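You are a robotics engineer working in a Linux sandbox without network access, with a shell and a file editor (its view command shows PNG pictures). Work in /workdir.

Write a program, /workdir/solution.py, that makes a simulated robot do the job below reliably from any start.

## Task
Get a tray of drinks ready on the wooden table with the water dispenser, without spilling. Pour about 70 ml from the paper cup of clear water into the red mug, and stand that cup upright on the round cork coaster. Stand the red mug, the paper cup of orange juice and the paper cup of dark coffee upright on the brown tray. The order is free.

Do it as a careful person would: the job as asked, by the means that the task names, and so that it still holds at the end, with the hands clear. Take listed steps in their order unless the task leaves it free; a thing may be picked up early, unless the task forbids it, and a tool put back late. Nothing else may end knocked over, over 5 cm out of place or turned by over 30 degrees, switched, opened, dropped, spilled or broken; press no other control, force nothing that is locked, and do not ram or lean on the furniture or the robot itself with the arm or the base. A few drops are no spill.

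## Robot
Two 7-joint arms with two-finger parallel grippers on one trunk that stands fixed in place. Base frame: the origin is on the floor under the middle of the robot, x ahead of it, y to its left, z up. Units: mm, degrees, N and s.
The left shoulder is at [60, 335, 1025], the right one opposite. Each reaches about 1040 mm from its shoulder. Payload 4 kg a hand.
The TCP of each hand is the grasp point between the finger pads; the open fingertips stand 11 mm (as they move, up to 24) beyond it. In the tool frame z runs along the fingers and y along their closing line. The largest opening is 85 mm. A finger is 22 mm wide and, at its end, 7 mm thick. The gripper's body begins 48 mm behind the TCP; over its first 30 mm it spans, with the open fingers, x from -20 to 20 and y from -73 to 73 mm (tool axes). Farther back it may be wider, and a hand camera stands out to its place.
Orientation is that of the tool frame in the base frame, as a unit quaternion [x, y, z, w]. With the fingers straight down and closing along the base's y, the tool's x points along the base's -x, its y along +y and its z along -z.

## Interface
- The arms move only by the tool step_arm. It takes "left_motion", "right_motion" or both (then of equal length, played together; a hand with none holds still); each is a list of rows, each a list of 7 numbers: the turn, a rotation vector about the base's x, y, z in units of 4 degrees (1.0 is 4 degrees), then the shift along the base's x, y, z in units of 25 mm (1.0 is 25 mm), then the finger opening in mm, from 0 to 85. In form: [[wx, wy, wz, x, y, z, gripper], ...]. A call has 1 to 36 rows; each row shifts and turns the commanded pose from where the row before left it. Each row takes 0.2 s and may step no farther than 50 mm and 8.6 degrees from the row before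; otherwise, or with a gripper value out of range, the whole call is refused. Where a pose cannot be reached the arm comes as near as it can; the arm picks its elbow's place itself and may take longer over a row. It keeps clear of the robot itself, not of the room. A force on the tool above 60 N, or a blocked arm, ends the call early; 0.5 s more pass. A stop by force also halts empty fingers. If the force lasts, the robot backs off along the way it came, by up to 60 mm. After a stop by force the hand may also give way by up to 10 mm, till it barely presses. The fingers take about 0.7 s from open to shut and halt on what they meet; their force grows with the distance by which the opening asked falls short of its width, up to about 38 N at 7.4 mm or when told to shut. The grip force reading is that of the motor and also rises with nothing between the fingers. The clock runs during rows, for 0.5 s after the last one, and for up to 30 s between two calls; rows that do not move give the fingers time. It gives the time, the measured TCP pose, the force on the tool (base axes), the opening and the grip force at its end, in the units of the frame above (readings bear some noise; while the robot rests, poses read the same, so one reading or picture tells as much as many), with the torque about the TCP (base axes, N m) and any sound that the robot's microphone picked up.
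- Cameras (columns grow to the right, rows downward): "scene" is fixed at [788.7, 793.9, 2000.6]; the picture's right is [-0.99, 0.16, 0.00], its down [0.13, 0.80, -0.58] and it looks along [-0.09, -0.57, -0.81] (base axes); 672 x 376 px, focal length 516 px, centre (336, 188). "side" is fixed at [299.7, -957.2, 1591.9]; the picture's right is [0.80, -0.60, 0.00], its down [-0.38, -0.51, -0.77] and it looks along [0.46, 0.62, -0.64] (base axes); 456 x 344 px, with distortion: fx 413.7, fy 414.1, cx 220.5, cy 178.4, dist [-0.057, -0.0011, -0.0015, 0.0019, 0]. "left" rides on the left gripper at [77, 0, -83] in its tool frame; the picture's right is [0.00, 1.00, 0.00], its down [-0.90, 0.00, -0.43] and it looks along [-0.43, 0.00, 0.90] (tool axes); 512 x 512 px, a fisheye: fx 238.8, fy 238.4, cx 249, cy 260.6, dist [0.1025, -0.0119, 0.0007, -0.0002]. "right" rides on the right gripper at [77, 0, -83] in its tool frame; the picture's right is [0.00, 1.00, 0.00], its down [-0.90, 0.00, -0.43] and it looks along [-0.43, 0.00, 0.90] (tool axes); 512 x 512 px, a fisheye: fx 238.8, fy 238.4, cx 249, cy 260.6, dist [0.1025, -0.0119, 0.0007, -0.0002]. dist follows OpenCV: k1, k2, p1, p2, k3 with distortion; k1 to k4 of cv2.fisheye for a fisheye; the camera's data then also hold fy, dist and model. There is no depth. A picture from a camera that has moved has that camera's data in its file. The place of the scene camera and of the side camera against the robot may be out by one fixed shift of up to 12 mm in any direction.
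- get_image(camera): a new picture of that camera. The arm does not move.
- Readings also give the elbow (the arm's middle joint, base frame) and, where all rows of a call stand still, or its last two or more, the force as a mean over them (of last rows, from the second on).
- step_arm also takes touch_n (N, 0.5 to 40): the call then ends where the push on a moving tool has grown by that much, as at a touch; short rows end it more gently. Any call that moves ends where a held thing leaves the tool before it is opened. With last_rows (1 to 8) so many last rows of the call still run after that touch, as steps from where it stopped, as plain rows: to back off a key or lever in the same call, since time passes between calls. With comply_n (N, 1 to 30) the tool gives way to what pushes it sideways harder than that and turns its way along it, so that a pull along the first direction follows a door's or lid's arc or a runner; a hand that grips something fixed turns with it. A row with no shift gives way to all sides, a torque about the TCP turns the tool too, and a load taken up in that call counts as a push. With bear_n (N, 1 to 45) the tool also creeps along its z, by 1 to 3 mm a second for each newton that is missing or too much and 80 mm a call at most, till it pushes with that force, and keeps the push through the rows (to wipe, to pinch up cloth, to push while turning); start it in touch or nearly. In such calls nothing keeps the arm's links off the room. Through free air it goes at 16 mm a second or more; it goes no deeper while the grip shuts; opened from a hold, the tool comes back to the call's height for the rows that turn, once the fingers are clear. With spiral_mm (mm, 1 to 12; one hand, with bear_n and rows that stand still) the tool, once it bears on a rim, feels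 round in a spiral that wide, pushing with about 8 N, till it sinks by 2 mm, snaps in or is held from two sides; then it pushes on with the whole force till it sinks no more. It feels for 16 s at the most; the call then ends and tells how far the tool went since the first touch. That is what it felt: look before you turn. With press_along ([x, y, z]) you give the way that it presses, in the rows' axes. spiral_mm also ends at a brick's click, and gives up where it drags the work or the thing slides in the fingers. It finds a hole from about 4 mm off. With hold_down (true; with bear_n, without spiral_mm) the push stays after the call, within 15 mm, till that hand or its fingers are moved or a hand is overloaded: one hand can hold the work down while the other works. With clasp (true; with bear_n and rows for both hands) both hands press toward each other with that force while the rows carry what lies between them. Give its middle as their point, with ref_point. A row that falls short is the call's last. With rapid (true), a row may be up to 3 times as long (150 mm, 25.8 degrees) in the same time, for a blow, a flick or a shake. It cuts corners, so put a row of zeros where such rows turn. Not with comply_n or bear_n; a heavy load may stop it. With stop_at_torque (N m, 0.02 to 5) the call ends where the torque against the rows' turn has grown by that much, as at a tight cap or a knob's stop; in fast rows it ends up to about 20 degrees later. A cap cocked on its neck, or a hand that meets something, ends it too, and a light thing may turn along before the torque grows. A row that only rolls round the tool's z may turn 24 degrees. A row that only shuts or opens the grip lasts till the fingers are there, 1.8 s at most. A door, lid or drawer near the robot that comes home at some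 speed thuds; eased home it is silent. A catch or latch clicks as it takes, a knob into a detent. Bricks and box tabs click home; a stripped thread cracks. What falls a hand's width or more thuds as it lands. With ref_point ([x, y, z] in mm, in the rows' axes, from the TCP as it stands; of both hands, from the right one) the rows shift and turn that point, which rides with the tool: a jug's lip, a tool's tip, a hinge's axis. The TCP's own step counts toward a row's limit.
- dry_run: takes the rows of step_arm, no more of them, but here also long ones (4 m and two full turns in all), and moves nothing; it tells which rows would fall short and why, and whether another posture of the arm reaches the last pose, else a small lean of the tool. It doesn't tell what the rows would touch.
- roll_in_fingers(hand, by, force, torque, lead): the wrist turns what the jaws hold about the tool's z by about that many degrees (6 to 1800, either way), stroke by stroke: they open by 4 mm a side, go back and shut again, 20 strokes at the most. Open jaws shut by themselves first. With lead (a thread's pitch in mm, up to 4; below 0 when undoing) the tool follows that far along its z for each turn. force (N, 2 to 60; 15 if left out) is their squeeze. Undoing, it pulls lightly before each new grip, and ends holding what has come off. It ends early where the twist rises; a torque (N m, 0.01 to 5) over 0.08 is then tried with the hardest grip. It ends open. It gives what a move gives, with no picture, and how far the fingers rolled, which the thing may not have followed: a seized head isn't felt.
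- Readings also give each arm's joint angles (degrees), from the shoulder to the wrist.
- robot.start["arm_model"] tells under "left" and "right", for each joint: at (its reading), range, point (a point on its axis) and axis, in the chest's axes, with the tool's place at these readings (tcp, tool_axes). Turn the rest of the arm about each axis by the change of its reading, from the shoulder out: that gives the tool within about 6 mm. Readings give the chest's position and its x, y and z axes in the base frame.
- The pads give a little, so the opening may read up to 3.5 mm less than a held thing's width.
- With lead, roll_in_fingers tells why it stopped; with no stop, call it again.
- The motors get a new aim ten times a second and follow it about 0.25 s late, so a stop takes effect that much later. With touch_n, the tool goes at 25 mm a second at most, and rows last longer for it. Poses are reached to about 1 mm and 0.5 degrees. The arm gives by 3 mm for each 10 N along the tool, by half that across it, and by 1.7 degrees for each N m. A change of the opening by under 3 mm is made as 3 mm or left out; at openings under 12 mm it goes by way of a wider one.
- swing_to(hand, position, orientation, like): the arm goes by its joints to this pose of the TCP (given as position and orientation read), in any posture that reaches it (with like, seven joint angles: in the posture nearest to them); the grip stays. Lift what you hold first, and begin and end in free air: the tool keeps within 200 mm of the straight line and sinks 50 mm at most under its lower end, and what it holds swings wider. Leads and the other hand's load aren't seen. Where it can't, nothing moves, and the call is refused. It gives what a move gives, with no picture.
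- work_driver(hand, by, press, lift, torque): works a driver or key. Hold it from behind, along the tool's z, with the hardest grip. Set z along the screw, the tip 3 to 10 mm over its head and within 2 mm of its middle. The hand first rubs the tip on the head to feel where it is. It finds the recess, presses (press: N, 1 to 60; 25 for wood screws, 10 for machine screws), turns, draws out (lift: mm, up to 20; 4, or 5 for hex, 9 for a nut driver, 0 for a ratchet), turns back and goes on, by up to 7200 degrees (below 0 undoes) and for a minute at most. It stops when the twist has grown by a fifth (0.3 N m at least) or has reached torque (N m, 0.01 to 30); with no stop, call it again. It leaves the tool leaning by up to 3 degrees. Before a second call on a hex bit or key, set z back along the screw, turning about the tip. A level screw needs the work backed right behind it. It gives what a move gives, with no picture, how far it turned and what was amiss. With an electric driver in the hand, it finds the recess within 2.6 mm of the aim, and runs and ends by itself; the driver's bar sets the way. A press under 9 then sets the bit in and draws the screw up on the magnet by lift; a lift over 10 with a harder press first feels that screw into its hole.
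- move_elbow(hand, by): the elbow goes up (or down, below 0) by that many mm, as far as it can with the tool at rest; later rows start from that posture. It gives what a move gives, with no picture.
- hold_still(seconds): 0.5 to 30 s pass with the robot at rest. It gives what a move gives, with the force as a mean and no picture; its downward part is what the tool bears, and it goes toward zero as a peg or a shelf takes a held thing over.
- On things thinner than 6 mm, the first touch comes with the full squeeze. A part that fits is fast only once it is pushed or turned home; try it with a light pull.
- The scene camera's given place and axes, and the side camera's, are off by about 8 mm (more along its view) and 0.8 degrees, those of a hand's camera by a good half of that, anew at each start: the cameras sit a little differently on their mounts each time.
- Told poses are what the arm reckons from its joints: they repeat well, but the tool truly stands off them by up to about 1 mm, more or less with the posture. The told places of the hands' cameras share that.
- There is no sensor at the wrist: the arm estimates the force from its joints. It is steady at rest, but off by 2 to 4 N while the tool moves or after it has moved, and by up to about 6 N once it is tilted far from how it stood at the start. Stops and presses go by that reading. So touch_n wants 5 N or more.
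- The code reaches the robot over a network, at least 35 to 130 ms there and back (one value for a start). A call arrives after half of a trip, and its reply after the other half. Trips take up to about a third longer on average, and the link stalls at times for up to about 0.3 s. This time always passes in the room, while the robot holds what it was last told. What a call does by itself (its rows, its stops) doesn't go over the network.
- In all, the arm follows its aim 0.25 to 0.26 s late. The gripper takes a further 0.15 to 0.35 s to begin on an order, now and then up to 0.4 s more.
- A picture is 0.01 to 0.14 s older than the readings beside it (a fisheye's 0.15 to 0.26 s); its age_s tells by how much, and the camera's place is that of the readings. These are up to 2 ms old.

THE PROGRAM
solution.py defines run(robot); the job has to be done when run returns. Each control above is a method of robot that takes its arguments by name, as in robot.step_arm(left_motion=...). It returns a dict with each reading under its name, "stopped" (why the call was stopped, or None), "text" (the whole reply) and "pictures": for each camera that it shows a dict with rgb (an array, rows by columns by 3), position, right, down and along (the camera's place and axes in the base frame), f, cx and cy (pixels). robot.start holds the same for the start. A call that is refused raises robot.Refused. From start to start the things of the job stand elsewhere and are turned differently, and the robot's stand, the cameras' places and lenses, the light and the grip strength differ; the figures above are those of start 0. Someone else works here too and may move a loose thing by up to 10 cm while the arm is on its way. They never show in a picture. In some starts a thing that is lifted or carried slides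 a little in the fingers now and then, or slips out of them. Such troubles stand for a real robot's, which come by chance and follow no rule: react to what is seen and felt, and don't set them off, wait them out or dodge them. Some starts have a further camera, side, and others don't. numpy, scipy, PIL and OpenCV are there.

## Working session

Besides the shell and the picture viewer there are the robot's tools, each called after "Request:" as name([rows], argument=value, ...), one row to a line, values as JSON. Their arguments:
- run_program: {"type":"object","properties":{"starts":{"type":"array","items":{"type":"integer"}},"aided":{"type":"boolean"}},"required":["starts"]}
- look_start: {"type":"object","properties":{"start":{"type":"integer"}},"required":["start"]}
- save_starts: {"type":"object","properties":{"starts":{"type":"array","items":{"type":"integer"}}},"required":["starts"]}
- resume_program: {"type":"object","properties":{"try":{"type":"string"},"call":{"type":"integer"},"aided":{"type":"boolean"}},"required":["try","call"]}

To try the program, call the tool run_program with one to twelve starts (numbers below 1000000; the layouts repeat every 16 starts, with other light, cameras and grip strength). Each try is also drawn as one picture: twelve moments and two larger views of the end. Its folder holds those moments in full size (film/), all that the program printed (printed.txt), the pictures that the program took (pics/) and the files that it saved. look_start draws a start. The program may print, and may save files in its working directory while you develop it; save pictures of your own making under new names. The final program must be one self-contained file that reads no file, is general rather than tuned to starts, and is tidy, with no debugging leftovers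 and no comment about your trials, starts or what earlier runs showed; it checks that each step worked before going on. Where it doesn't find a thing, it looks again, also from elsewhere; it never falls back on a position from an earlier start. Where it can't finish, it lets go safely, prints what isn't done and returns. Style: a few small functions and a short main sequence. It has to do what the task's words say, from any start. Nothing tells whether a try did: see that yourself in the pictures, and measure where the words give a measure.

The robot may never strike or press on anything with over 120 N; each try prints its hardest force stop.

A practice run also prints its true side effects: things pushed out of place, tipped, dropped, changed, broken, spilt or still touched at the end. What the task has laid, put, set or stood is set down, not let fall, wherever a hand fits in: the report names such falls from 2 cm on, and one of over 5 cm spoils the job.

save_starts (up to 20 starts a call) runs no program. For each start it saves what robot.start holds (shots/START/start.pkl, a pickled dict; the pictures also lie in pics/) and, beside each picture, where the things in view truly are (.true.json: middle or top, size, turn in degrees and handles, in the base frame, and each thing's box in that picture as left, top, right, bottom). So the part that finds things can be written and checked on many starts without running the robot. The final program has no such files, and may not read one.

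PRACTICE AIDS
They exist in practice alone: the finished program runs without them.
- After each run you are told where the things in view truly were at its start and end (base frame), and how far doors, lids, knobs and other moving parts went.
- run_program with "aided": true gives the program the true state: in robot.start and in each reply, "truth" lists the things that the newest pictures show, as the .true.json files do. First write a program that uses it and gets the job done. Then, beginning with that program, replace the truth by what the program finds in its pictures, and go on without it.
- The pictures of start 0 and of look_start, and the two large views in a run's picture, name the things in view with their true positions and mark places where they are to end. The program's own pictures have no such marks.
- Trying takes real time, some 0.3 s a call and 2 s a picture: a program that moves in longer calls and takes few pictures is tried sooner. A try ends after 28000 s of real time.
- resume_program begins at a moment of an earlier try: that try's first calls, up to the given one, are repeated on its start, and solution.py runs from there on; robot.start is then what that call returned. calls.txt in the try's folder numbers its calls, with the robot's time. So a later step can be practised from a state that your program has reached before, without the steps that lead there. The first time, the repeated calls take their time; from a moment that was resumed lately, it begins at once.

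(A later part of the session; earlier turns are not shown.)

View /workdir/dev/v.png

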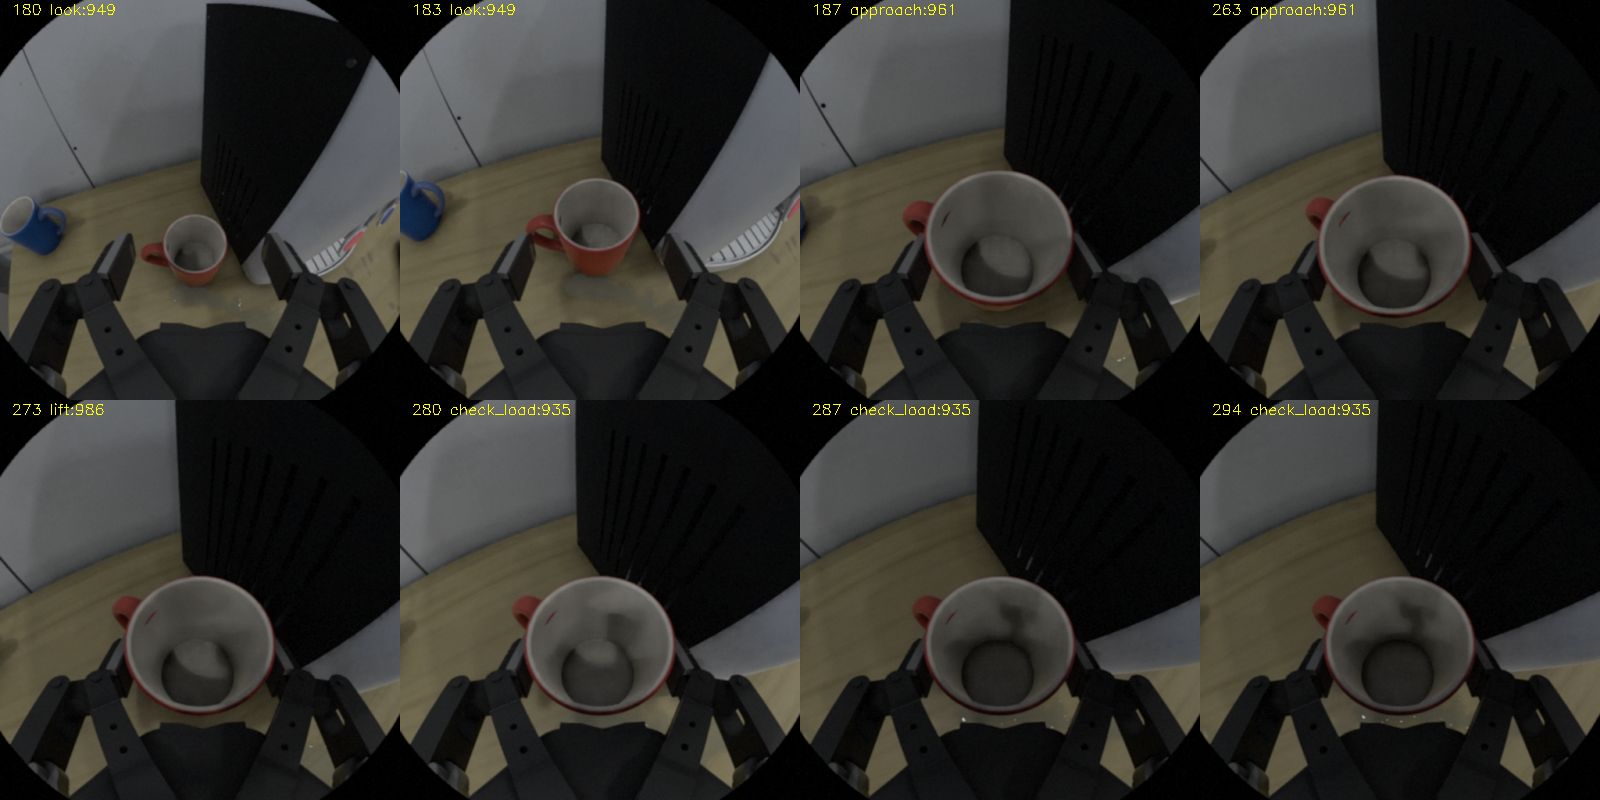

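```bash
cd /workdir; cat build.sh; wc -l src/*.py; cat src/a_vision.py
```

```text
#!/bin/bash
cd /workdir; cat src/a_vision.py src/b_plan.py src/c_robot.py > solution.py
[ "$1" = final ] || cat dev/hook.py $2 >> solution.py
python3 -c "import ast;ast.parse(open('solution.py').read())"; wc -l solution.py
  366 src/a_vision.py
  336 src/b_plan.py
  493 src/c_robot.py
 1195 total
import contextlib
import copy
from collections import Counter, namedtuple

import cv2
import numpy as np
from scipy import ndimage
from scipy.optimize import least_squares
from scipy.spatial.transform import Rotation, Slerp

UP = np.array([0.0, 0.0, 1.0])
TABLE = 750.0
CUP_R, CUP_H = 36.5, 80.0
MUG_R, MUG_H = 39.0, 95.0
COASTER_R, COASTER_H = 50.0, 6.0
TRAY_HALF, TRAY_CORNER, TRAY_RIM, TRAY_FLOOR = (105.0, 60.0), 45.0, 20.0, 4.0
TAP_HEIGHT, TAP_SPACING = 139.0, 94.0
HANDLE_WAYS = np.arange(0, 360, 4)
GRIPPER_OUTLINE = ([0, 0.28, 0.3, 0.44, 0.62, 0.86, 1.1], [0.58, 0.58, 0.11, 0.12, 0.33, 0.35, 0.62])
KNUCKLE_HOLES = np.array([[20.6, side * y, z] for side in (-1, 1) for y, z in ((29.3, -59.2), (23.7, -65.7))])


# ---------------------------------------------------------------- geometry

def heading(degrees):
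    """Level unit vectors in the given directions."""
    a = np.radians(degrees)
    return np.stack([np.cos(a), np.sin(a), 0 * a], -1)


def bearing(v):
    return np.degrees(np.arctan2(v[..., 1], v[..., 0]))


def flat(v):
    """Level length of vectors."""
    return np.hypot(v[..., 0], v[..., 1])


def wrap(degrees, period=360):
    return (degrees + period / 2) % period - period / 2


def turn(rotvec):
    return Rotation.from_rotvec(rotvec, degrees=True).as_matrix()


def turned(v, degrees):
    """A vector turned about the upright by the given angles."""
    return v[0] * heading(degrees) + v[1] * heading(degrees + 90) + v[2] * UP


def at_height(point, z):
    return np.array([point[0], point[1], z])


def grid(centre, half, step):
    """A level square of points; rows run along x, columns along y."""
    line = np.arange(-half, half + step / 2, step)
    x, y = np.meshgrid(line, line, indexing="ij")
    return np.asarray(centre) + np.dstack([x, y, 0 * x])


def outline(radius, half=(0, 0), yaw=0.0):
    """Points and outward normals of a level rectangle with round corners, by default a circle."""
    ways = heading(np.arange(0, 360, 5))
    points = ways / abs(ways).max(1, keepdims=True) * [half[0] + radius, half[1] + radius, 0]
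    core = np.clip(points, [-half[0], -half[1], 0], [*half, 0])
    out = (points - core) / flat(points - core)[:, None]
    return (core + radius * out) @ turn(yaw * UP).T, out @ turn(yaw * UP).T


# ---------------------------------------------------------------- seeing

class View:
    """A hand camera's picture; mount is that camera's correction (shift, turn) in tool axes.

    colour holds the logarithms of green, red/green and blue/green, each less the value of the wooden table.
    """

    def __init__(self, picture, tcp, axes, mount):
        self.picture, self.tcp, self.axes, self.mount = picture, tcp, axes, mount
        rgb = cv2.GaussianBlur(picture["rgb"].astype(np.float32), (0, 0), 0.7) + 4
        self.white = np.log(np.minimum(rgb[..., 0], rgb[..., 2]))
        r, g, b = np.moveaxis(np.log(cv2.GaussianBlur(rgb, (0, 0), 0.7)), 2, 0)
        colour = np.dstack([g, r - g, b - g])
        wood = (abs(r - g - 0.07) < 0.1) & (abs(b - g + 0.36) < 0.14) & (g > 3.6)
        self.colour = colour - (np.median(colour[wood], 0) if wood.sum() > 500 else np.float32([4.5, 0.07, -0.31]))

    @property
    def eye(self):
        return np.asarray(self.picture["position"]) + self.axes @ self.mount[:3]

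    @property
    def azimuth(self):
        return bearing(self.axes[:, 1]) + 90

    def pixels(self, points):
        p = self.picture
        twist = turn(self.axes @ self.mount[3:])
        c = (points - self.eye) @ twist @ np.column_stack([p["right"], p["down"], p["along"]])
        off = flat(c) + 1e-9
        angle = np.minimum(np.arctan2(off, c[..., 2]), 1.5)
        scale = angle * np.polyval([*p["dist"][::-1], 1], angle ** 2) / off
        return np.stack([p["cx"] + p["f"] * scale * c[..., 0], p["cy"] + p["fy"] * scale * c[..., 1]], -1)

    def sample(self, image, points):
        uv = self.pixels(points).astype(np.float32)
        values = cv2.remap(image, uv.reshape(-1, uv.shape[-2], 2), None, cv2.INTER_LINEAR)
        return values.reshape(uv.shape[:-1] + image.shape[2:])

    def sees(self, points):
        """Whether points lie in the lens's circle and are not hidden by the open gripper."""
        p = self.picture
        uv = self.pixels(points)
        off = (uv - [p["cx"], p["cy"]]) / p["f"]
        clear = off[..., 1] < np.interp(abs(off[..., 0]), *GRIPPER_OUTLINE)
        return clear & (flat(off) < 1.16) & (abs(uv - 255.5) < 252).all(-1)

    def pixel_size(self, point):
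        return np.linalg.norm(point - self.eye) / self.picture["f"]

    def steepness(self, point):
        return (self.eye[2] - point[2]) / np.linalg.norm(point - self.eye)


def edge_offsets(view, image, ring, out, reach):
    """For each point of a ring, how far outward the image falls most steeply, and how steeply."""
    steps = np.linspace(-reach, reach, 41)
    profile = view.sample(image, ring[:, None] + steps[:, None] * out[:, None])
    fall = -ndimage.gaussian_filter1d(profile, 1.5, order=1, mode="nearest") * np.hanning(45)[2:-2] ** 0.3
    best = np.clip(fall.argmax(1), 1, 39)
    a, b, c = (fall[np.arange(len(best)), best + i] for i in (-1, 0, 1))
    shift = np.clip(0.5 * (a - c) / np.minimum(a - 2 * b + c, -1e-9), -1, 1)
    return steps[best] + shift * reach / 20, b * 20 / reach


def robust_fit(basis, values, usable, spread):
    """A linear fit that disregards stray values. Gives its coefficients and which values it fits."""
    weight = usable * 1.0
    for _ in range(6):
        coefficients = np.linalg.lstsq(basis * weight[:, None], values * weight, rcond=None)[0]
        miss = (values - basis @ coefficients) / spread
        weight = usable / (1 + miss ** 2)
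    return coefficients, usable & (abs(miss) < 1.3)


def fit_outline(view, image, centre, radius, half=(0, 0), yaw=0.0, slack=5):
    """Fits an outline to where the image falls. Gives centre, radius, yaw and the share of it that was seen."""
    pixel = view.pixel_size(centre)
    for reach in (slack + pixel, 2 + 1.5 * pixel, 1 + 1.5 * pixel):
        ring, out = outline(radius, half, yaw)
        basis = np.column_stack([out[:, :2], np.ones(len(out)), np.cross(ring, out)[:, 2].round(6)])
        offset, fall = edge_offsets(view, image, centre + ring, out, reach)
        good = view.sees(centre + ring) & (fall * pixel > 0.015)
        if good.sum() < 20:
            return centre, radius, yaw, 0.0
        change, fits = robust_fit(basis, offset, good, 0.3 + 0.4 * pixel + 0.01 * half[0])
        centre, radius, yaw = centre + [*change[:2], 0], radius + change[2], yaw + np.degrees(change[3])
        if not 20 < radius < 70:
            return centre, radius, yaw, 0.0
    return centre, radius, yaw, fits.mean()


def outline_matches(view, image, z, radius, half=(0, 0), yaws=(0.0,), step=2.5, least=0.42):
    """(centre, yaw) of the places at height z where the image falls outward along an outline, best first."""
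    points = grid(at_height(view.eye, z), min(1.9 * (view.eye[2] - z), 800), step)
    gx, gy = np.gradient(cv2.GaussianBlur(view.sample(image, points), (0, 0), 0.8))
    weight = view.sees(points) / (np.hypot(gx, gy) + 0.02)
    size = int((np.hypot(*half) + radius) / step) + 4
    scores = []
    for yaw in yaws:
        ring, out = outline(radius, half, yaw)
        kernel = np.zeros((2 * size + 1, 2 * size + 1, 3))
        np.add.at(kernel, tuple((ring[:, :2] / step + size).round().astype(int).T), -out / len(out))
        kernel = cv2.GaussianBlur(kernel, (0, 0), 0.7)
        scores.append(cv2.filter2D(gx * weight, -1, kernel[..., 0]) + cv2.filter2D(gy * weight, -1, kernel[..., 1]))
    score, which = np.max(scores, 0), np.argmax(scores, 0)
    peaks = (score == ndimage.maximum_filter(score, 15)) & (score > least)
    return [(points[peaks][i], yaws[which[peaks][i]]) for i in np.argsort(-score[peaks])[:12]]


def name_rim(view, centre, radius):
    """Tells by the colours on, in and under a rim whose it is."""
    pixel = view.pixel_size(centre)
    rim = np.median(view.sample(view.colour, centre + outline(radius - 1.5 - pixel)[0]), 0)
    edge = np.median(view.sample(view.colour, centre + outline(radius + 0.3 * pixel)[0]), 0)
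    disc = grid(centre, 26, 2)
    inside = view.sample(view.colour, disc)[flat(disc - centre) < 27]
    near_side = centre + (radius - 5) * heading(bearing(view.eye - centre) + np.linspace(-40, 40, 9))
    wall = np.median(view.sample(view.colour, near_side - np.linspace(14, 40, 6)[:, None, None] * UP), (0, 1))
    if not (rim[0] > -0.6 and 0.08 < rim[2] < 0.42):
        return None
    if np.mean(inside[:, 2] < -0.3) > 0.12:
        return "juice"
    if edge[1] > 0.02:
        return "mug" if np.mean(inside[:, 1] > 0.2) < 0.1 else None
    if edge[1] < -0.065:
        return "other mug" if wall[1] < -0.22 else None
    if np.mean((inside[:, 0] < rim[0] - 0.7) & (inside[:, 1] > 0)) > 0.1:
        return "coffee"
    if np.mean(inside[:, 1] < rim[1] - 0.05) > 0.07 and rim[2] < 0.27:
        return "water"


def find_vessels(view, known=()):
    """The rim centres of the cups and mugs that a picture shows, by name.

    A rim whose colours tell nothing takes the name of the known (name, place) at which it is.
    """
    found = {}
    for z, edge, names in ((TABLE + CUP_H, CUP_R, ("water", "juice", "coffee")), (TABLE + MUG_H, MUG_R, ("mug", "other mug"))):
        for start, _ in outline_matches(view, view.white, z, edge + 0.5):
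            centre, radius, _, share = fit_outline(view, view.white, start, edge)
            steep = view.steepness(centre)
            if share > 0.7 and steep > 0.5 and abs(radius - edge) < 5:
                name = name_rim(view, centre, radius) or next((n for n, place in known if n in names and flat(place - centre) < 15), None)
                if name in names and share * steep > found.get(name, (0,))[0]:
                    found[name] = share * steep, centre
    return {name: centre for name, (_, centre) in found.items()}


def rim_in_hand(view, name):
    """The centre of the rim between the fingers and its width across them as a share of its length; or None.

    A gripped paper cup is oval, so its distance from the camera is told by its length along the fingers.
    """
    radius, parts = size(name)[0], heading(np.arange(-150, 151, 5))[:, :2]
    ways = heading(view.azimuth + np.array([0, 90]))
    centre, out = view.tcp + turned(GRASPS[name], view.azimuth), parts @ ways
    tries = np.mgrid[-21:13:1.5, -4.5:5:1.5, 0.6:1.15:0.025, 0.75:1.01:0.05].reshape(4, -1).T
    tries[:, 2:] = radius * tries[:, 2:3] * np.column_stack([np.ones(len(tries)), tries[:, 3]])
    rings = centre + (tries[:, None, :2] + tries[:, None, 2:] * parts) @ ways
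    bright = cv2.GaussianBlur(view.white, (0, 0), 1.2)
    crest = view.sample(bright, rings - 1.3 * out)
    contrast = np.minimum(crest - view.sample(bright, rings + 1.5 * out), 3 * (crest - view.sample(bright, rings - 4.5 * out)) + 0.1)
    shape = tries[np.clip(contrast, -0.1, 0.25).mean(1).argmax()]
    for reach in (2.5, 1.5):
        offset, fall = edge_offsets(view, view.white, centre + (shape[:2] + shape[2:] * parts) @ ways, out, reach)
        change, fits = robust_fit(np.column_stack([parts, parts ** 2]), offset, fall > 0.03, 0.4)
        shape = shape + change
    if fits.mean() > 0.55:
        return view.eye + (centre + shape[:2] @ ways - view.eye) * radius / shape[2], shape[3] / shape[2]


def inner_radius(depth):
    """The paper cup's, so far under its rim."""
    return 33.7 - 0.12 * depth


def water_depth(view, rim, oval):
    """How far the water in the held cup stands under its rim, or None. The cup may lean a little."""
    blue = cv2.GaussianBlur(view.colour[..., 2] - view.colour[..., 1], (0, 0), 0.7)
    parts, ways = heading(np.arange(0, 360, 5))[:, :2], heading(view.azimuth + np.array([0, 90]))
    out, spokes = parts @ ways, (parts * [1, oval]) @ ways

    def line(shape, wider=0.0):
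        depth, shift = shape[..., None, 2:], shape[..., None, :2] @ ways
        return rim - depth * UP + shift + inner_radius(depth) * spokes + wider * out

    def shows(points):
        through = view.eye + (points - view.eye) * (rim[2] - view.eye[2]) / (points[..., 2:] - view.eye[2]) - rim
        return flat(through @ ways.T / [1, oval]) < CUP_R - 5

    tries = np.mgrid[-15:10, -3:4, 12:74:1.5].reshape(3, -1).T
    step = np.clip(view.sample(blue, line(tries, -1.2)) - view.sample(blue, line(tries, 1.2)), -0.03, 0.1)
    score = np.mean(step * shows(line(tries)), 1)
    shape = tries[score.argmax()]
    for reach in (2.5, 2, 2):
        offset, fall = edge_offsets(view, blue, line(shape), out, reach)
        change, fits = robust_fit(np.column_stack([parts, np.sum(out * spokes, 1)]), offset, shows(line(shape)) & (fall > 0.01), 0.55)
        sink = -change[2] / (0.12 + inner_radius(shape[2]) / (view.eye[2] - rim[2] + shape[2]))
        ray = line(shape).mean(0) - view.eye
        shape = shape + [*(change[:2] + sink * ways @ ray / -ray[2]), sink]
    return shape[2] if score.max() > 0.024 and fits.mean() > 0.4 else None


def handle_votes(view, rim):
    """For each of HANDLE_WAYS, how much the picture speaks for the mug's handle standing out that way."""
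    profile = np.array([[52, -19], [58, -19], [64, -22], [69, -28], [71, -36], [71, -44], [69, -52]])
    points = rim + heading(HANDLE_WAYS)[:, None] * profile[:, :1] + UP * profile[:, 1:]
    ray = points - view.eye
    crossings = [view.eye + ray * (rim[2] - depth - view.eye[2]) / ray[..., 2:] for depth in np.linspace(0, MUG_H, 12)]
    beside = flat(np.array(crossings) - rim).min(0) > MUG_R + 2 + 1.5 * view.pixel_size(rim)
    light, red, _ = np.moveaxis(view.sample(view.colour, points), -1, 0)
    handle = view.sees(points) & beside & (red > 0.3) & (light + red > -0.75)
    narrow = handle & ~np.roll(handle, 7, 0) & ~np.roll(handle, -7, 0)
    votes = narrow.sum(1) - 0.7 * np.sum(view.sees(points) & beside & (red < 0.2), 1)
    return ndimage.gaussian_filter1d(votes, 1, mode="wrap") / view.pixel_size(rim)


def find_coaster(view):
    """The middle of the coaster's top, or None."""
    cork = cv2.GaussianBlur(2 * np.minimum(view.colour[..., 1], 0.15), (0, 0), 1)
    for start, _ in outline_matches(view, cork, TABLE + COASTER_H, COASTER_R, least=0.3):
        centre, radius, _, share = fit_outline(view, cork, start, COASTER_R)
        _, red, blue = np.median(view.sample(view.colour, centre + outline(COASTER_R - 6)[0]), 0)
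        if share > 0.5 and abs(radius - COASTER_R) < 3 and 0.08 < red < 0.28 and -0.2 < blue < 0.08:
            return centre


def find_tray(view):
    """The middle of the tray's floor and the direction of its long side, or None."""
    brown = cv2.GaussianBlur(2 * np.minimum(view.colour[..., 1], 0.12) + np.clip(view.colour[..., 2], -0.2, 0.2), (0, 0), 1)
    for start, yaw in outline_matches(view, brown, TABLE + TRAY_RIM, TRAY_CORNER, TRAY_HALF, np.arange(0, 180, 6), 5, 0.25)[:3]:
        centre, radius, yaw, share = fit_outline(view, brown, start, TRAY_CORNER, TRAY_HALF, yaw, 10)
        inner = centre + outline(TRAY_CORNER - 15, TRAY_HALF, yaw)[0]
        _, red, blue = np.moveaxis(view.sample(view.colour, inner), -1, 0)
        if share > 0.5 and abs(radius - TRAY_CORNER) < 4 and np.mean((0.04 < red) & (red < 0.25) & (blue > 0.08)) > 0.5:
            return at_height(centre, TABLE + TRAY_FLOOR), yaw


def find_taps(views):
    """The point between the dispenser's pink and blue tap labels, or None."""
    points = grid([700, -300, TABLE + TAP_HEIGHT], 800, 4)
    side = np.array([0, TAP_SPACING / 2, 0])
    score = 0
    for view in views:
        pink, between, blue = (view.sample(view.colour, points + k * side) for k in (1, 0, -1))
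        fits = (pink[..., 1] > 0.35) & (pink[..., 2] > 0.22) & (pink[..., 0] > -0.6) & (abs(between[..., 1]) < 0.2)
        score = score + ndimage.gaussian_filter(1.0 * (fits & (blue[..., 1] < -0.2) & (blue[..., 2] > 0.6)), 2)
    return points[np.unravel_index(score.argmax(), score.shape)] if score.max() > 0.4 else None


def shows_wood(view, points):
    light, red, blue = np.moveaxis(view.sample(view.colour, points), -1, 0)
    return view.sees(points) & (light > -0.5) & (abs(red) < 0.06) & (abs(blue) < 0.11)


def find_holes(view):
    """Pixels of the four dark holes in the open gripper's knuckles; NaN for one that does not show."""
    image = cv2.GaussianBlur(view.white, (0, 0), 1.3)
    around = [np.roll(image, np.round(8 * h[:2]).astype(int), (0, 1)) for h in heading(np.arange(0, 360, 30))]
    dot = ndimage.maximum_filter(np.clip(np.min(around, 0) - image, 0, 0.5), 5)
    shifts = np.mgrid[-16:16, -16:16, -16:16].reshape(3, -1).T
    holes = view.tcp + (KNUCKLE_HOLES[:, None] + shifts) @ view.axes.T
    score = view.sample(dot, holes.reshape(-1, 32, 3)).reshape(4, -1)
    best = np.argmax(score.sum(0) - 0.002 * np.linalg.norm(shifts, axis=1))
    spots = view.pixels(holes[:, best])
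    dark = cv2.GaussianBlur(image, (0, 0), 5) - image
    for spot in list(spots) * 6:
        patch = cv2.getRectSubPix(dark, (13, 13), tuple(spot))
        spot += np.array(ndimage.center_of_mass(np.maximum(patch - 0.4 * patch.max(), 1e-6))[::-1]) - 6
    spots[(score[:, best] < 0.25) | (spots[:, 1] > 503)] = np.nan
    return spots


def calibrate(views, mounts):
    """Corrects the cameras' mounts so that the grippers show where they are and all views agree on the rims."""
    holes = [(view, find_holes(view)) for view in {id(view.mount): view for view in views}.values()]

    def misfit(x, sightings):
        for mount, values in zip(mounts, x[:12].reshape(2, 6)):
            mount[:] = values
        errors = [np.nan_to_num(view.pixels(view.tcp + KNUCKLE_HOLES @ view.axes.T) - uv).ravel() / 0.5 for view, uv in holes]
        errors += [(view.pixels(at_height(x[12 + 2 * i:], z)) - uv) / spread for view, i, z, uv, spread in sightings]
        return np.concatenate([*errors, x[:12] / np.tile([4, 4, 6, 0.4, 0.4, 0.4], 2)])

    x = least_squares(misfit, np.zeros(12), loss="soft_l1", args=([],)).x
    found = [(view, name, rim) for view in views for name, rim in find_vessels(view).items()]
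    names = sorted({name for _, name, _ in found})
    x = np.concatenate([x, *(np.median([rim[:2] for _, n, rim in found if n == name], 0) for name in names)])
    sightings = [(view, names.index(name), rim[2], view.pixels(rim), 0.3 + 0.5 / view.pixel_size(rim)) for view, name, rim in found]
    for loss in ("soft_l1", "cauchy"):
        x = least_squares(misfit, x, loss=loss, args=(sightings,)).x
    misfit(x, sightings)
```

```bash
cd /workdir; cat src/b_plan.py
```

```text
# ---------------------------------------------------------------- what stands where

WANTED_ML = 70.0
DRINKS = ("juice", "coffee", "water", "mug")
TRAY_SLOTS = np.array([[-82.0, -36, 0], [0, 36, 0], [82, -36, 0]])
TABLE_CELLS = grid([650, -300, TABLE], 900, 10)

# A grasp tells where a held vessel's rim is: ahead of the TCP, to its left and above it.
# The water is held near its centre of mass, where it does not turn in the fingers when it is tilted.
GRASPS = {"juice": (0.0, 0, 21), "coffee": (0.0, 0, 21), "water": (14.0, 0, 39), "mug": (0.0, 0, 21)}
Load = namedtuple("Load", "name grasp pitch handle")


def size(name):
    """Radius and height of a vessel."""
    return (MUG_R, MUG_H) if "mug" in name else (CUP_R, CUP_H)


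class Scene:
    """What is known of the table. at holds the middle of each vessel's foot, of the coaster, the tray and the taps."""

    def __init__(self):
        self.at, self.doubt = {}, {}
        self.tray_yaw = None
        self.handle_votes = np.zeros(len(HANDLE_WAYS))
        self.wood = np.zeros(TABLE_CELLS.shape[:2], bool)
        self.lost = set()
        self.load, self.grasp_error = None, 0.0
        self.first_depth, self.poured_ml = None, 0.0

    @property
    def poured(self):
        return self.poured_ml > WANTED_ML - 5

    @property
    def held(self):
        return self.load and self.load.name

    def grasp(self, name):
        return self.load.grasp if name == self.held else GRASPS[name]

    @property
    def handle(self):
        return HANDLE_WAYS[self.handle_votes.argmax()]

    def with_moved(self, name, place):
        scene = copy.copy(self)
        scene.at = {**self.at, name: place}
        return scene

    def with_load(self, load):
        scene = copy.copy(self)
        scene.load = load
        return scene

    def on_tray_axes(self, points):
        return (points - self.at["tray"]) @ turn(self.tray_yaw * UP)

    def support(self, point):
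        """The height of what a vessel at that point stands on."""
        if "coaster" in self.at and flat(point - self.at["coaster"]) < COASTER_R:
            return TABLE + COASTER_H
        on_tray = "tray" in self.at and (abs(self.on_tray_axes(point)[:2]) < np.add(TRAY_HALF, TRAY_CORNER)).all()
        return TABLE + TRAY_FLOOR * on_tray

    def is_home(self, name):
        if name == "water":
            return self.poured and flat(self.at[name] - self.at["coaster"]) < 18
        return (self.poured or name != "mug") and (abs(self.on_tray_axes(self.at[name])[:2]) < [98, 52]).all()

    def pending(self):
        """The vessels that are not yet where they are to end, and with which one can still go on."""
        if self.lost & {"coaster", "tray"}:
            return []
        stuck = {"water", "mug"} if self.lost & {"water", "mug"} and not self.poured else self.lost
        return [name for name in DRINKS if name not in stuck | self.lost and not self.is_home(name)]

    def homes(self, name):
        """The free places where a vessel may end, with costs that have far tray slots filled first and the mug come last."""
        if name == "water":
            return [(self.at["coaster"], 0)]
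        patterns = [self.at["tray"] + (TRAY_SLOTS * [1, side, 1]) @ turn(self.tray_yaw * UP).T for side in (1, -1)]
        others = [self.at[other] for other in DRINKS if other != name]
        free = [[slot for slot in slots if all(flat(slot - other) > 92 for other in others)] for slots in patterns]
        slots = max(free, key=lambda slots: (len(slots), sum(flat(slot - SHOULDER["right"]) for slot in slots)))
        away = [flat(slot - SHOULDER["right"]) for slot in slots]
        wait = 100 if name == "mug" and len(slots) > 1 else 0
        return [(slot, wait + 0.4 * (max(away) - distance)) for slot, distance in zip(slots, away)]

    def bare_spots(self, name):
        """Places on bare table with room to set a vessel down."""
        wood = ndimage.binary_closing(self.wood, iterations=2)
        spots = TABLE_CELLS[::5, ::5][ndimage.distance_transform_edt(wood)[::5, ::5] >= 6.5]
        beside_tray = flat(np.maximum(abs(self.on_tray_axes(spots)) - [*TRAY_HALF, 0], 0)) > TRAY_CORNER + 70
        roomy = self.clearance(spots[:, None], np.array([MUG_R]), name) > 40
        return spots[beside_tray & roomy & (flat(spots - self.at["coaster"]) > COASTER_R + 70)]

    def posts(self, without):
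        """The obstacles as rows of: middle x, y, top, half length, half width, and the radius added round that."""
        x, y, _ = self.at["taps"]
        rows = [[x + 122, y, TABLE + 390, 118, 119, 20], [x + 819, y, 3000, 500, 3000, 0]]
        for name in {*DRINKS, "other mug"} & set(self.at) - {without}:
            radius, height = size(name)
            rows.append([*(self.at[name] + height * UP), 0, 0, radius])
            if "mug" in name:
                rows += handle_posts(self.at[name], self.handle if name == "mug" else -90)
        return np.array(rows)

    def clearance(self, centres, radii, without):
        return clearance(centres, radii, self.posts(without))


def handle_posts(foot, way):
    return [[*(foot + out * heading(way) + (MUG_H - 13) * UP), 0, 0, 9] for out in (50, 68)]


def clearance(centres, radii, posts):
    """The least gap between a set of balls (the last but one axis of centres) and upright posts."""
    offset = centres[..., None, :] - posts[:, :3]
    aside = flat(np.maximum(abs(offset[..., :2]) - posts[:, 3:5], 0)) - posts[:, 5]
    above = offset[..., 2]
    gap = np.where((aside > 0) & (above > 0), np.hypot(aside, above), np.maximum(aside, above))
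    return (gap.min(-1) - radii).min(-1)


# ---------------------------------------------------------------- planning

SHOULDER = {"left": np.array([60.0, 335, 1025]), "right": np.array([60.0, -335, 1025])}
HAND_LENGTH = 309.5
GRIPPER_BALLS = np.array(
    [[x, side * y, z, r] for side in (-1, 1) for x, y, z, r in (
        (0, 45, 2, 10), (0, 49, -16, 12), (0, 54, -33, 15), (0, 53, -62, 22), (0, 20, -68, 22),
        (-42, 12, -92, 19), (-42, 12, -112, 19), (60, 25, -147, 30))]
    + [[79, 0, -97, 29], [0, 0, -100, 40], [0, 0, -150, 40], [0, 0, -200, 44], [0, 0, -255, 48], [0, 0, -309, 55]], float)
STAND_OFF, LIFT = 56.0, 125.0
PITCHES, AZIMUTHS, POUR_SIDES = np.arange(20, 61, 10), np.arange(-180, 180, 10), np.array([-45, -20, 20, 45])
Job = namedtuple("Job", "cost hand name pitch azimuth place")
Stance = namedtuple("Stance", "high low around lifted")


def tool_axes(azimuth, pitch):
    """Tool orientations with the fingers pitched down, closing level, and the camera on top."""
    azimuth, pitch = np.broadcast_arrays(azimuth, np.radians(pitch))
    cos, sin = np.cos(pitch)[..., None], np.sin(pitch)[..., None]
    ahead = heading(azimuth)
    return np.stack([sin * ahead + cos * UP, heading(azimuth - 90), cos * ahead - sin * UP], -1)


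def stance(scene, name, foot, azimuth):
    """The TCP's places at a vessel: high before it, low before it, round it, and with it lifted."""
    rim = foot + size(name)[1] * UP
    around = rim - turned(scene.grasp(name), azimuth)
    back = around - STAND_OFF * heading(azimuth)
    return Stance(back + LIFT * UP, back + (GRASPS[name][2] + 35) * UP, around, around + LIFT * UP)


def hand_balls(load):
    """Balls, in tool axes, round the gripper and what it holds."""
    if load is None:
        return GRIPPER_BALLS
    radius, height = size(load.name)
    centres = [load.grasp + (radius - height - 6) * UP] + [66 * heading(load.handle) - 25 * UP] * (load.name == "mug")
    return np.vstack([GRIPPER_BALLS, np.column_stack([centres @ tool_axes(0, load.pitch), [radius, 14][:len(centres)]])])


def pose_costs(scene, hand, name, tcp, axes):
    """How awkward tool poses are; infinite where out of reach or too near to anything but the named vessel."""
    wrist = tcp - HAND_LENGTH * axes[..., 2] - SHOULDER[hand]
    slack = np.minimum(722 - np.linalg.norm(wrist, axis=-1), flat(wrist) - 255)
    bend = np.degrees(np.arccos(np.clip(np.sum(axes[..., 2] * (heading(bearing(wrist)) - 0.7 * UP), -1) / 1.221, -1, 1)))
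    inward = bearing(wrist) * (-1 if hand == "left" else 1)
    reached = (slack > 0) & (bend < 85) & (inward < 68)
    gap, balls = np.zeros(reached.shape), hand_balls(scene.load)
    centres = np.broadcast_to(tcp, wrist.shape)[reached][:, None] + balls[:, :3] @ np.swapaxes(axes[reached], 1, 2)
    gap[reached] = scene.clearance(centres, balls[:, 3], name)
    return gap_cost(gap) + 0.3 * np.maximum(50 - slack, 0) + (bend / 18) ** 2


def gap_cost(gap):
    return np.where(gap > 4, 0.1 * np.maximum(30 - gap, 0) ** 2, np.inf)


def stance_costs(scene, hand, name, foot, pitches=PITCHES):
    """By pitch and azimuth, the cost of taking or leaving a vessel at a place."""
    axes, places = tool_axes(AZIMUTHS, pitches[:, None]), stance(scene, name, foot, AZIMUTHS)
    return np.max([pose_costs(scene, hand, name, tcp, axes) for tcp in (*places, (places.low + places.around) / 2)], 0)


def handle_in_way(scene, azimuth):
    """Whether a finger that comes along this azimuth meets the mug's handle from the side, and so turns it away."""
    return abs(abs(wrap(scene.handle - azimuth)) - 88) < 38


def pick_costs(scene, hand, name):
    costs = stance_costs(scene, hand, name, scene.at[name]) + (abs(PITCHES[:, None] - 40) / 8) ** 2
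    if name != "mug":
        return np.where((abs(PITCHES[:, None] - 40) <= 10) | (name != "water"), costs, np.inf)
    axes, tcp = tool_axes(AZIMUTHS, PITCHES[:, None]), stance(scene, name, scene.at[name], AZIMUTHS).around
    centres = tcp[:, None] + GRIPPER_BALLS[:, :3] @ np.swapaxes(axes, -1, -2)
    passing = 0.5 * gap_cost(clearance(centres, GRIPPER_BALLS[:, 3], np.array(handle_posts(scene.at[name], scene.handle))))
    nudging = 150 + abs(wrap(scene.handle - AZIMUTHS)) + pose_costs(scene, hand, name, tcp - STAND_OFF * heading(AZIMUTHS), axes)
    return costs + np.where(handle_in_way(scene, AZIMUTHS), nudging, passing)


def pour_pose(scene, azimuth, pitch, side, tilt):
    """The tool pose that tilts the held cup to that side of the azimuth, with its lip just over the mug."""
    way = heading(azimuth + side)
    tipped = turn(tilt * np.cross(UP, way).reshape(-1, 3)).reshape(way.shape + (3,))
    lip = scene.at["mug"] - 12 * way + (MUG_H + min(14 + 27 / np.tan(np.radians(tilt + 7)), CUP_H + LIFT - MUG_H)) * UP
    to_lip = turned(scene.grasp("water"), azimuth) + CUP_R * way
    return lip - (tipped @ to_lip[..., None])[..., 0], tipped @ tool_axes(azimuth, pitch)


def pour_costs(scene, hand, pitches=PITCHES):
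    """By pitch, azimuth and side, the cost of pouring into the mug."""
    pitch, azimuth, side = np.meshgrid(pitches, AZIMUTHS, POUR_SIDES, indexing="ij")
    poses = [pour_pose(scene, azimuth, pitch, side, tilt) for tilt in (0, 30, 55, 80)]
    return np.max([pose_costs(scene.with_load(None), hand, "water", *pose) for pose in poses], 0)


def jobs_to(scene, name, places, pouring=False):
    """The ways for one hand to bring a vessel to one of the (place, cost)."""
    for hand in SHOULDER:
        pick = pick_costs(scene, hand, name)
        costs = pick.min(1)
        if pouring and np.isfinite(costs).any():
            costs = costs + pour_costs(scene, hand).min((1, 2))
        for place, extra in places if np.isfinite(costs).any() else ():
            total = costs + stance_costs(scene, hand, name, place).min(1) + extra
            yield from (Job(total[i], hand, name, PITCHES[i], AZIMUTHS[pick[i].argmin()], place)
                        for i in np.flatnonzero(np.isfinite(total)))


def direct_jobs(scene, name):
    """The jobs that finish with a vessel; for a mug that waits for its water, these are the water's."""
    name = "water" if name == "mug" and not scene.poured else name
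    return list(jobs_to(scene, name, scene.homes(name), name == "water" and not scene.poured))


def relay_jobs(scene, name, moves):
    """Jobs that set a vessel down on the table where it is easier to go on with."""
    spots = [spot for spot in scene.bare_spots(name) if flat(spot - scene.at[name]) > 60
             and max(flat(spot - shoulder) for shoulder in SHOULDER.values()) < 1000]
    ease = [sum(np.minimum(np.sort(stance_costs(scene, hand, name, spot).min(0))[:10], 80).mean() for hand in SHOULDER)
            for spot in spots]
    places = []
    for i in np.argsort(ease)[:10]:
        after = min([300, *(job.cost for job in direct_jobs(scene.with_moved(name, spots[i]), name))])
        places.append((spots[i], 30 + after + 0.5 * ease[i] + 100 * moves[name]))
    return list(jobs_to(scene, name, places))


def plan(scene, moves):
    """Yields what may be done next, the best first."""
    pending = scene.pending()
    jobs = sorted((job for name in pending if scene.poured or name != "mug" for job in direct_jobs(scene, name)), key=lambda job: job.cost)
    yield from (job for job in jobs if job.cost < 60)
    relays = [job for name in pending for job in relay_jobs(scene, name, moves)]
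    yield from sorted([job for job in jobs if job.cost >= 60] + relays, key=lambda job: job.cost)


def route(scene, hand, start, end):
    """Poses that lead from one level tool pose to another round the shoulder and past the obstacles, or None."""
    def polar(tcp, axes):
        wrist = tcp - HAND_LENGTH * axes[:, 2] - SHOULDER[hand]
        aside = wrap(bearing(axes[:, 1]) + 90 - bearing(wrist))
        return np.array([flat(wrist), bearing(wrist), wrist[2], aside, np.degrees(np.arctan2(-axes[2, 2], axes[2, 0]))])

    share = np.linspace(0, 1, 13)[:, None]
    detours = np.array([[-back, 0, up, aside, 0] for back in range(0, 300, 50) for up in (0, 70, 140) for aside in (0, -35, 35)])
    steps = polar(*start) * (1 - share) + polar(*end) * share + np.sin(np.pi * share) * detours[:, None]
    radius, way, height, aside, pitch = np.moveaxis(steps, -1, 0)
    axes = tool_axes(way + aside, pitch)
    tcp = SHOULDER[hand] + radius[..., None] * heading(way) + height[..., None] * UP + HAND_LENGTH * axes[..., 2]
    costs = pose_costs(scene, hand, scene.held, tcp, axes)[:, 1:-1]
    costs = costs.max(1) + 0.05 * abs(detours).sum(1)
    best = costs.argmin()
    return [*zip(tcp[best, 1:-1], axes[best, 1:-1]), end] if np.isfinite(costs[best]) else None


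def viewpoints(scene, hand, place, start):
    """Poses, at the start's pitch, whose camera sees a place past the fingers and what they hold; the best first."""
    axes = tool_axes(AZIMUTHS, np.degrees(np.arctan2(-start[1][2, 2], start[1][2, 0])))
    ends = []
    for ahead, aside in ((170, 230), (170, -230), (330, 0)) if scene.load else ((100, 0), (100, 130), (100, -130), (250, 0)):
        tcp = at_height(place, TABLE + 240) - turned((ahead, aside, 0), AZIMUTHS)
        costs = pose_costs(scene, hand, scene.held, tcp, axes) + 0.05 * (flat(tcp - start[0]) + flat(place - start[0]))
        ends += [(costs[i], tcp[i], axes[i]) for i in np.argsort(costs)[:6:5] if np.isfinite(costs[i])]
    return [end[1:] for end in sorted(ends, key=lambda end: end[0])]


def best_few(costs, count):
    """The indices of the lowest finite costs."""
    return [np.unravel_index(i, costs.shape) for i in np.argsort(costs, axis=None)[:min(count, np.isfinite(costs).sum())]]


def ways_to_put(scene, hand, place):
    """The azimuths at which the held vessel can be stood at a place."""
    return [AZIMUTHS[i] for i in best_few(stance_costs(scene, hand, scene.held, place, np.array([scene.load.pitch]))[0], 4)]


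def ways_to_pour(scene, hand):
    """The (azimuth, side) with which the held cup can be poured into the mug."""
    return [(AZIMUTHS[i], POUR_SIDES[j]) for i, j in best_few(pour_costs(scene, hand, np.array([scene.load.pitch]))[0], 6)]


def planned_load(scene, job):
    handle = wrap(scene.handle - job.azimuth)
    nudged = np.clip(handle, -58, 58) if handle_in_way(scene, job.azimuth) else handle
    return Load(job.name, np.array(GRASPS[job.name]), job.pitch, nudged)


def pours(scene, job):
    return job.name == "water" and not scene.poured and job.place[2] > TABLE


def rehearsal(scene, job, start):
    """The main poses of a whole job; None if there is no route for a part of it."""
    hand, axes, pick = job.hand, tool_axes(job.azimuth, job.pitch), stance(scene, job.name, scene.at[job.name], job.azimuth)
    loaded = scene.with_load(planned_load(scene, job))

    def extended(poses, scene, endings):
        paths = ((route(scene, hand, poses[-1], ending[0]), ending) for ending in endings if poses)
        return next((poses + path[1:-1:2] + ending for path, ending in paths if path), None)

    def putting(azimuth):
        put = stance(loaded, job.name, job.place, azimuth)
        return [(tcp, tool_axes(azimuth, job.pitch)) for tcp in (put.lifted, put.around, put.high)]

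    poses = extended([start], scene, [[(tcp, axes) for tcp in (pick.high, pick.around, pick.lifted)]])
    if pours(scene, job):
        poses = extended(poses, loaded, ([pour_pose(loaded, azimuth, job.pitch, side, tilt) for tilt in (0, 40, 80, 40, 0)]
                                         for azimuth, side in ways_to_pour(loaded, hand)))
    return extended(poses, loaded, map(putting, ways_to_put(loaded, hand, job.place)))
```

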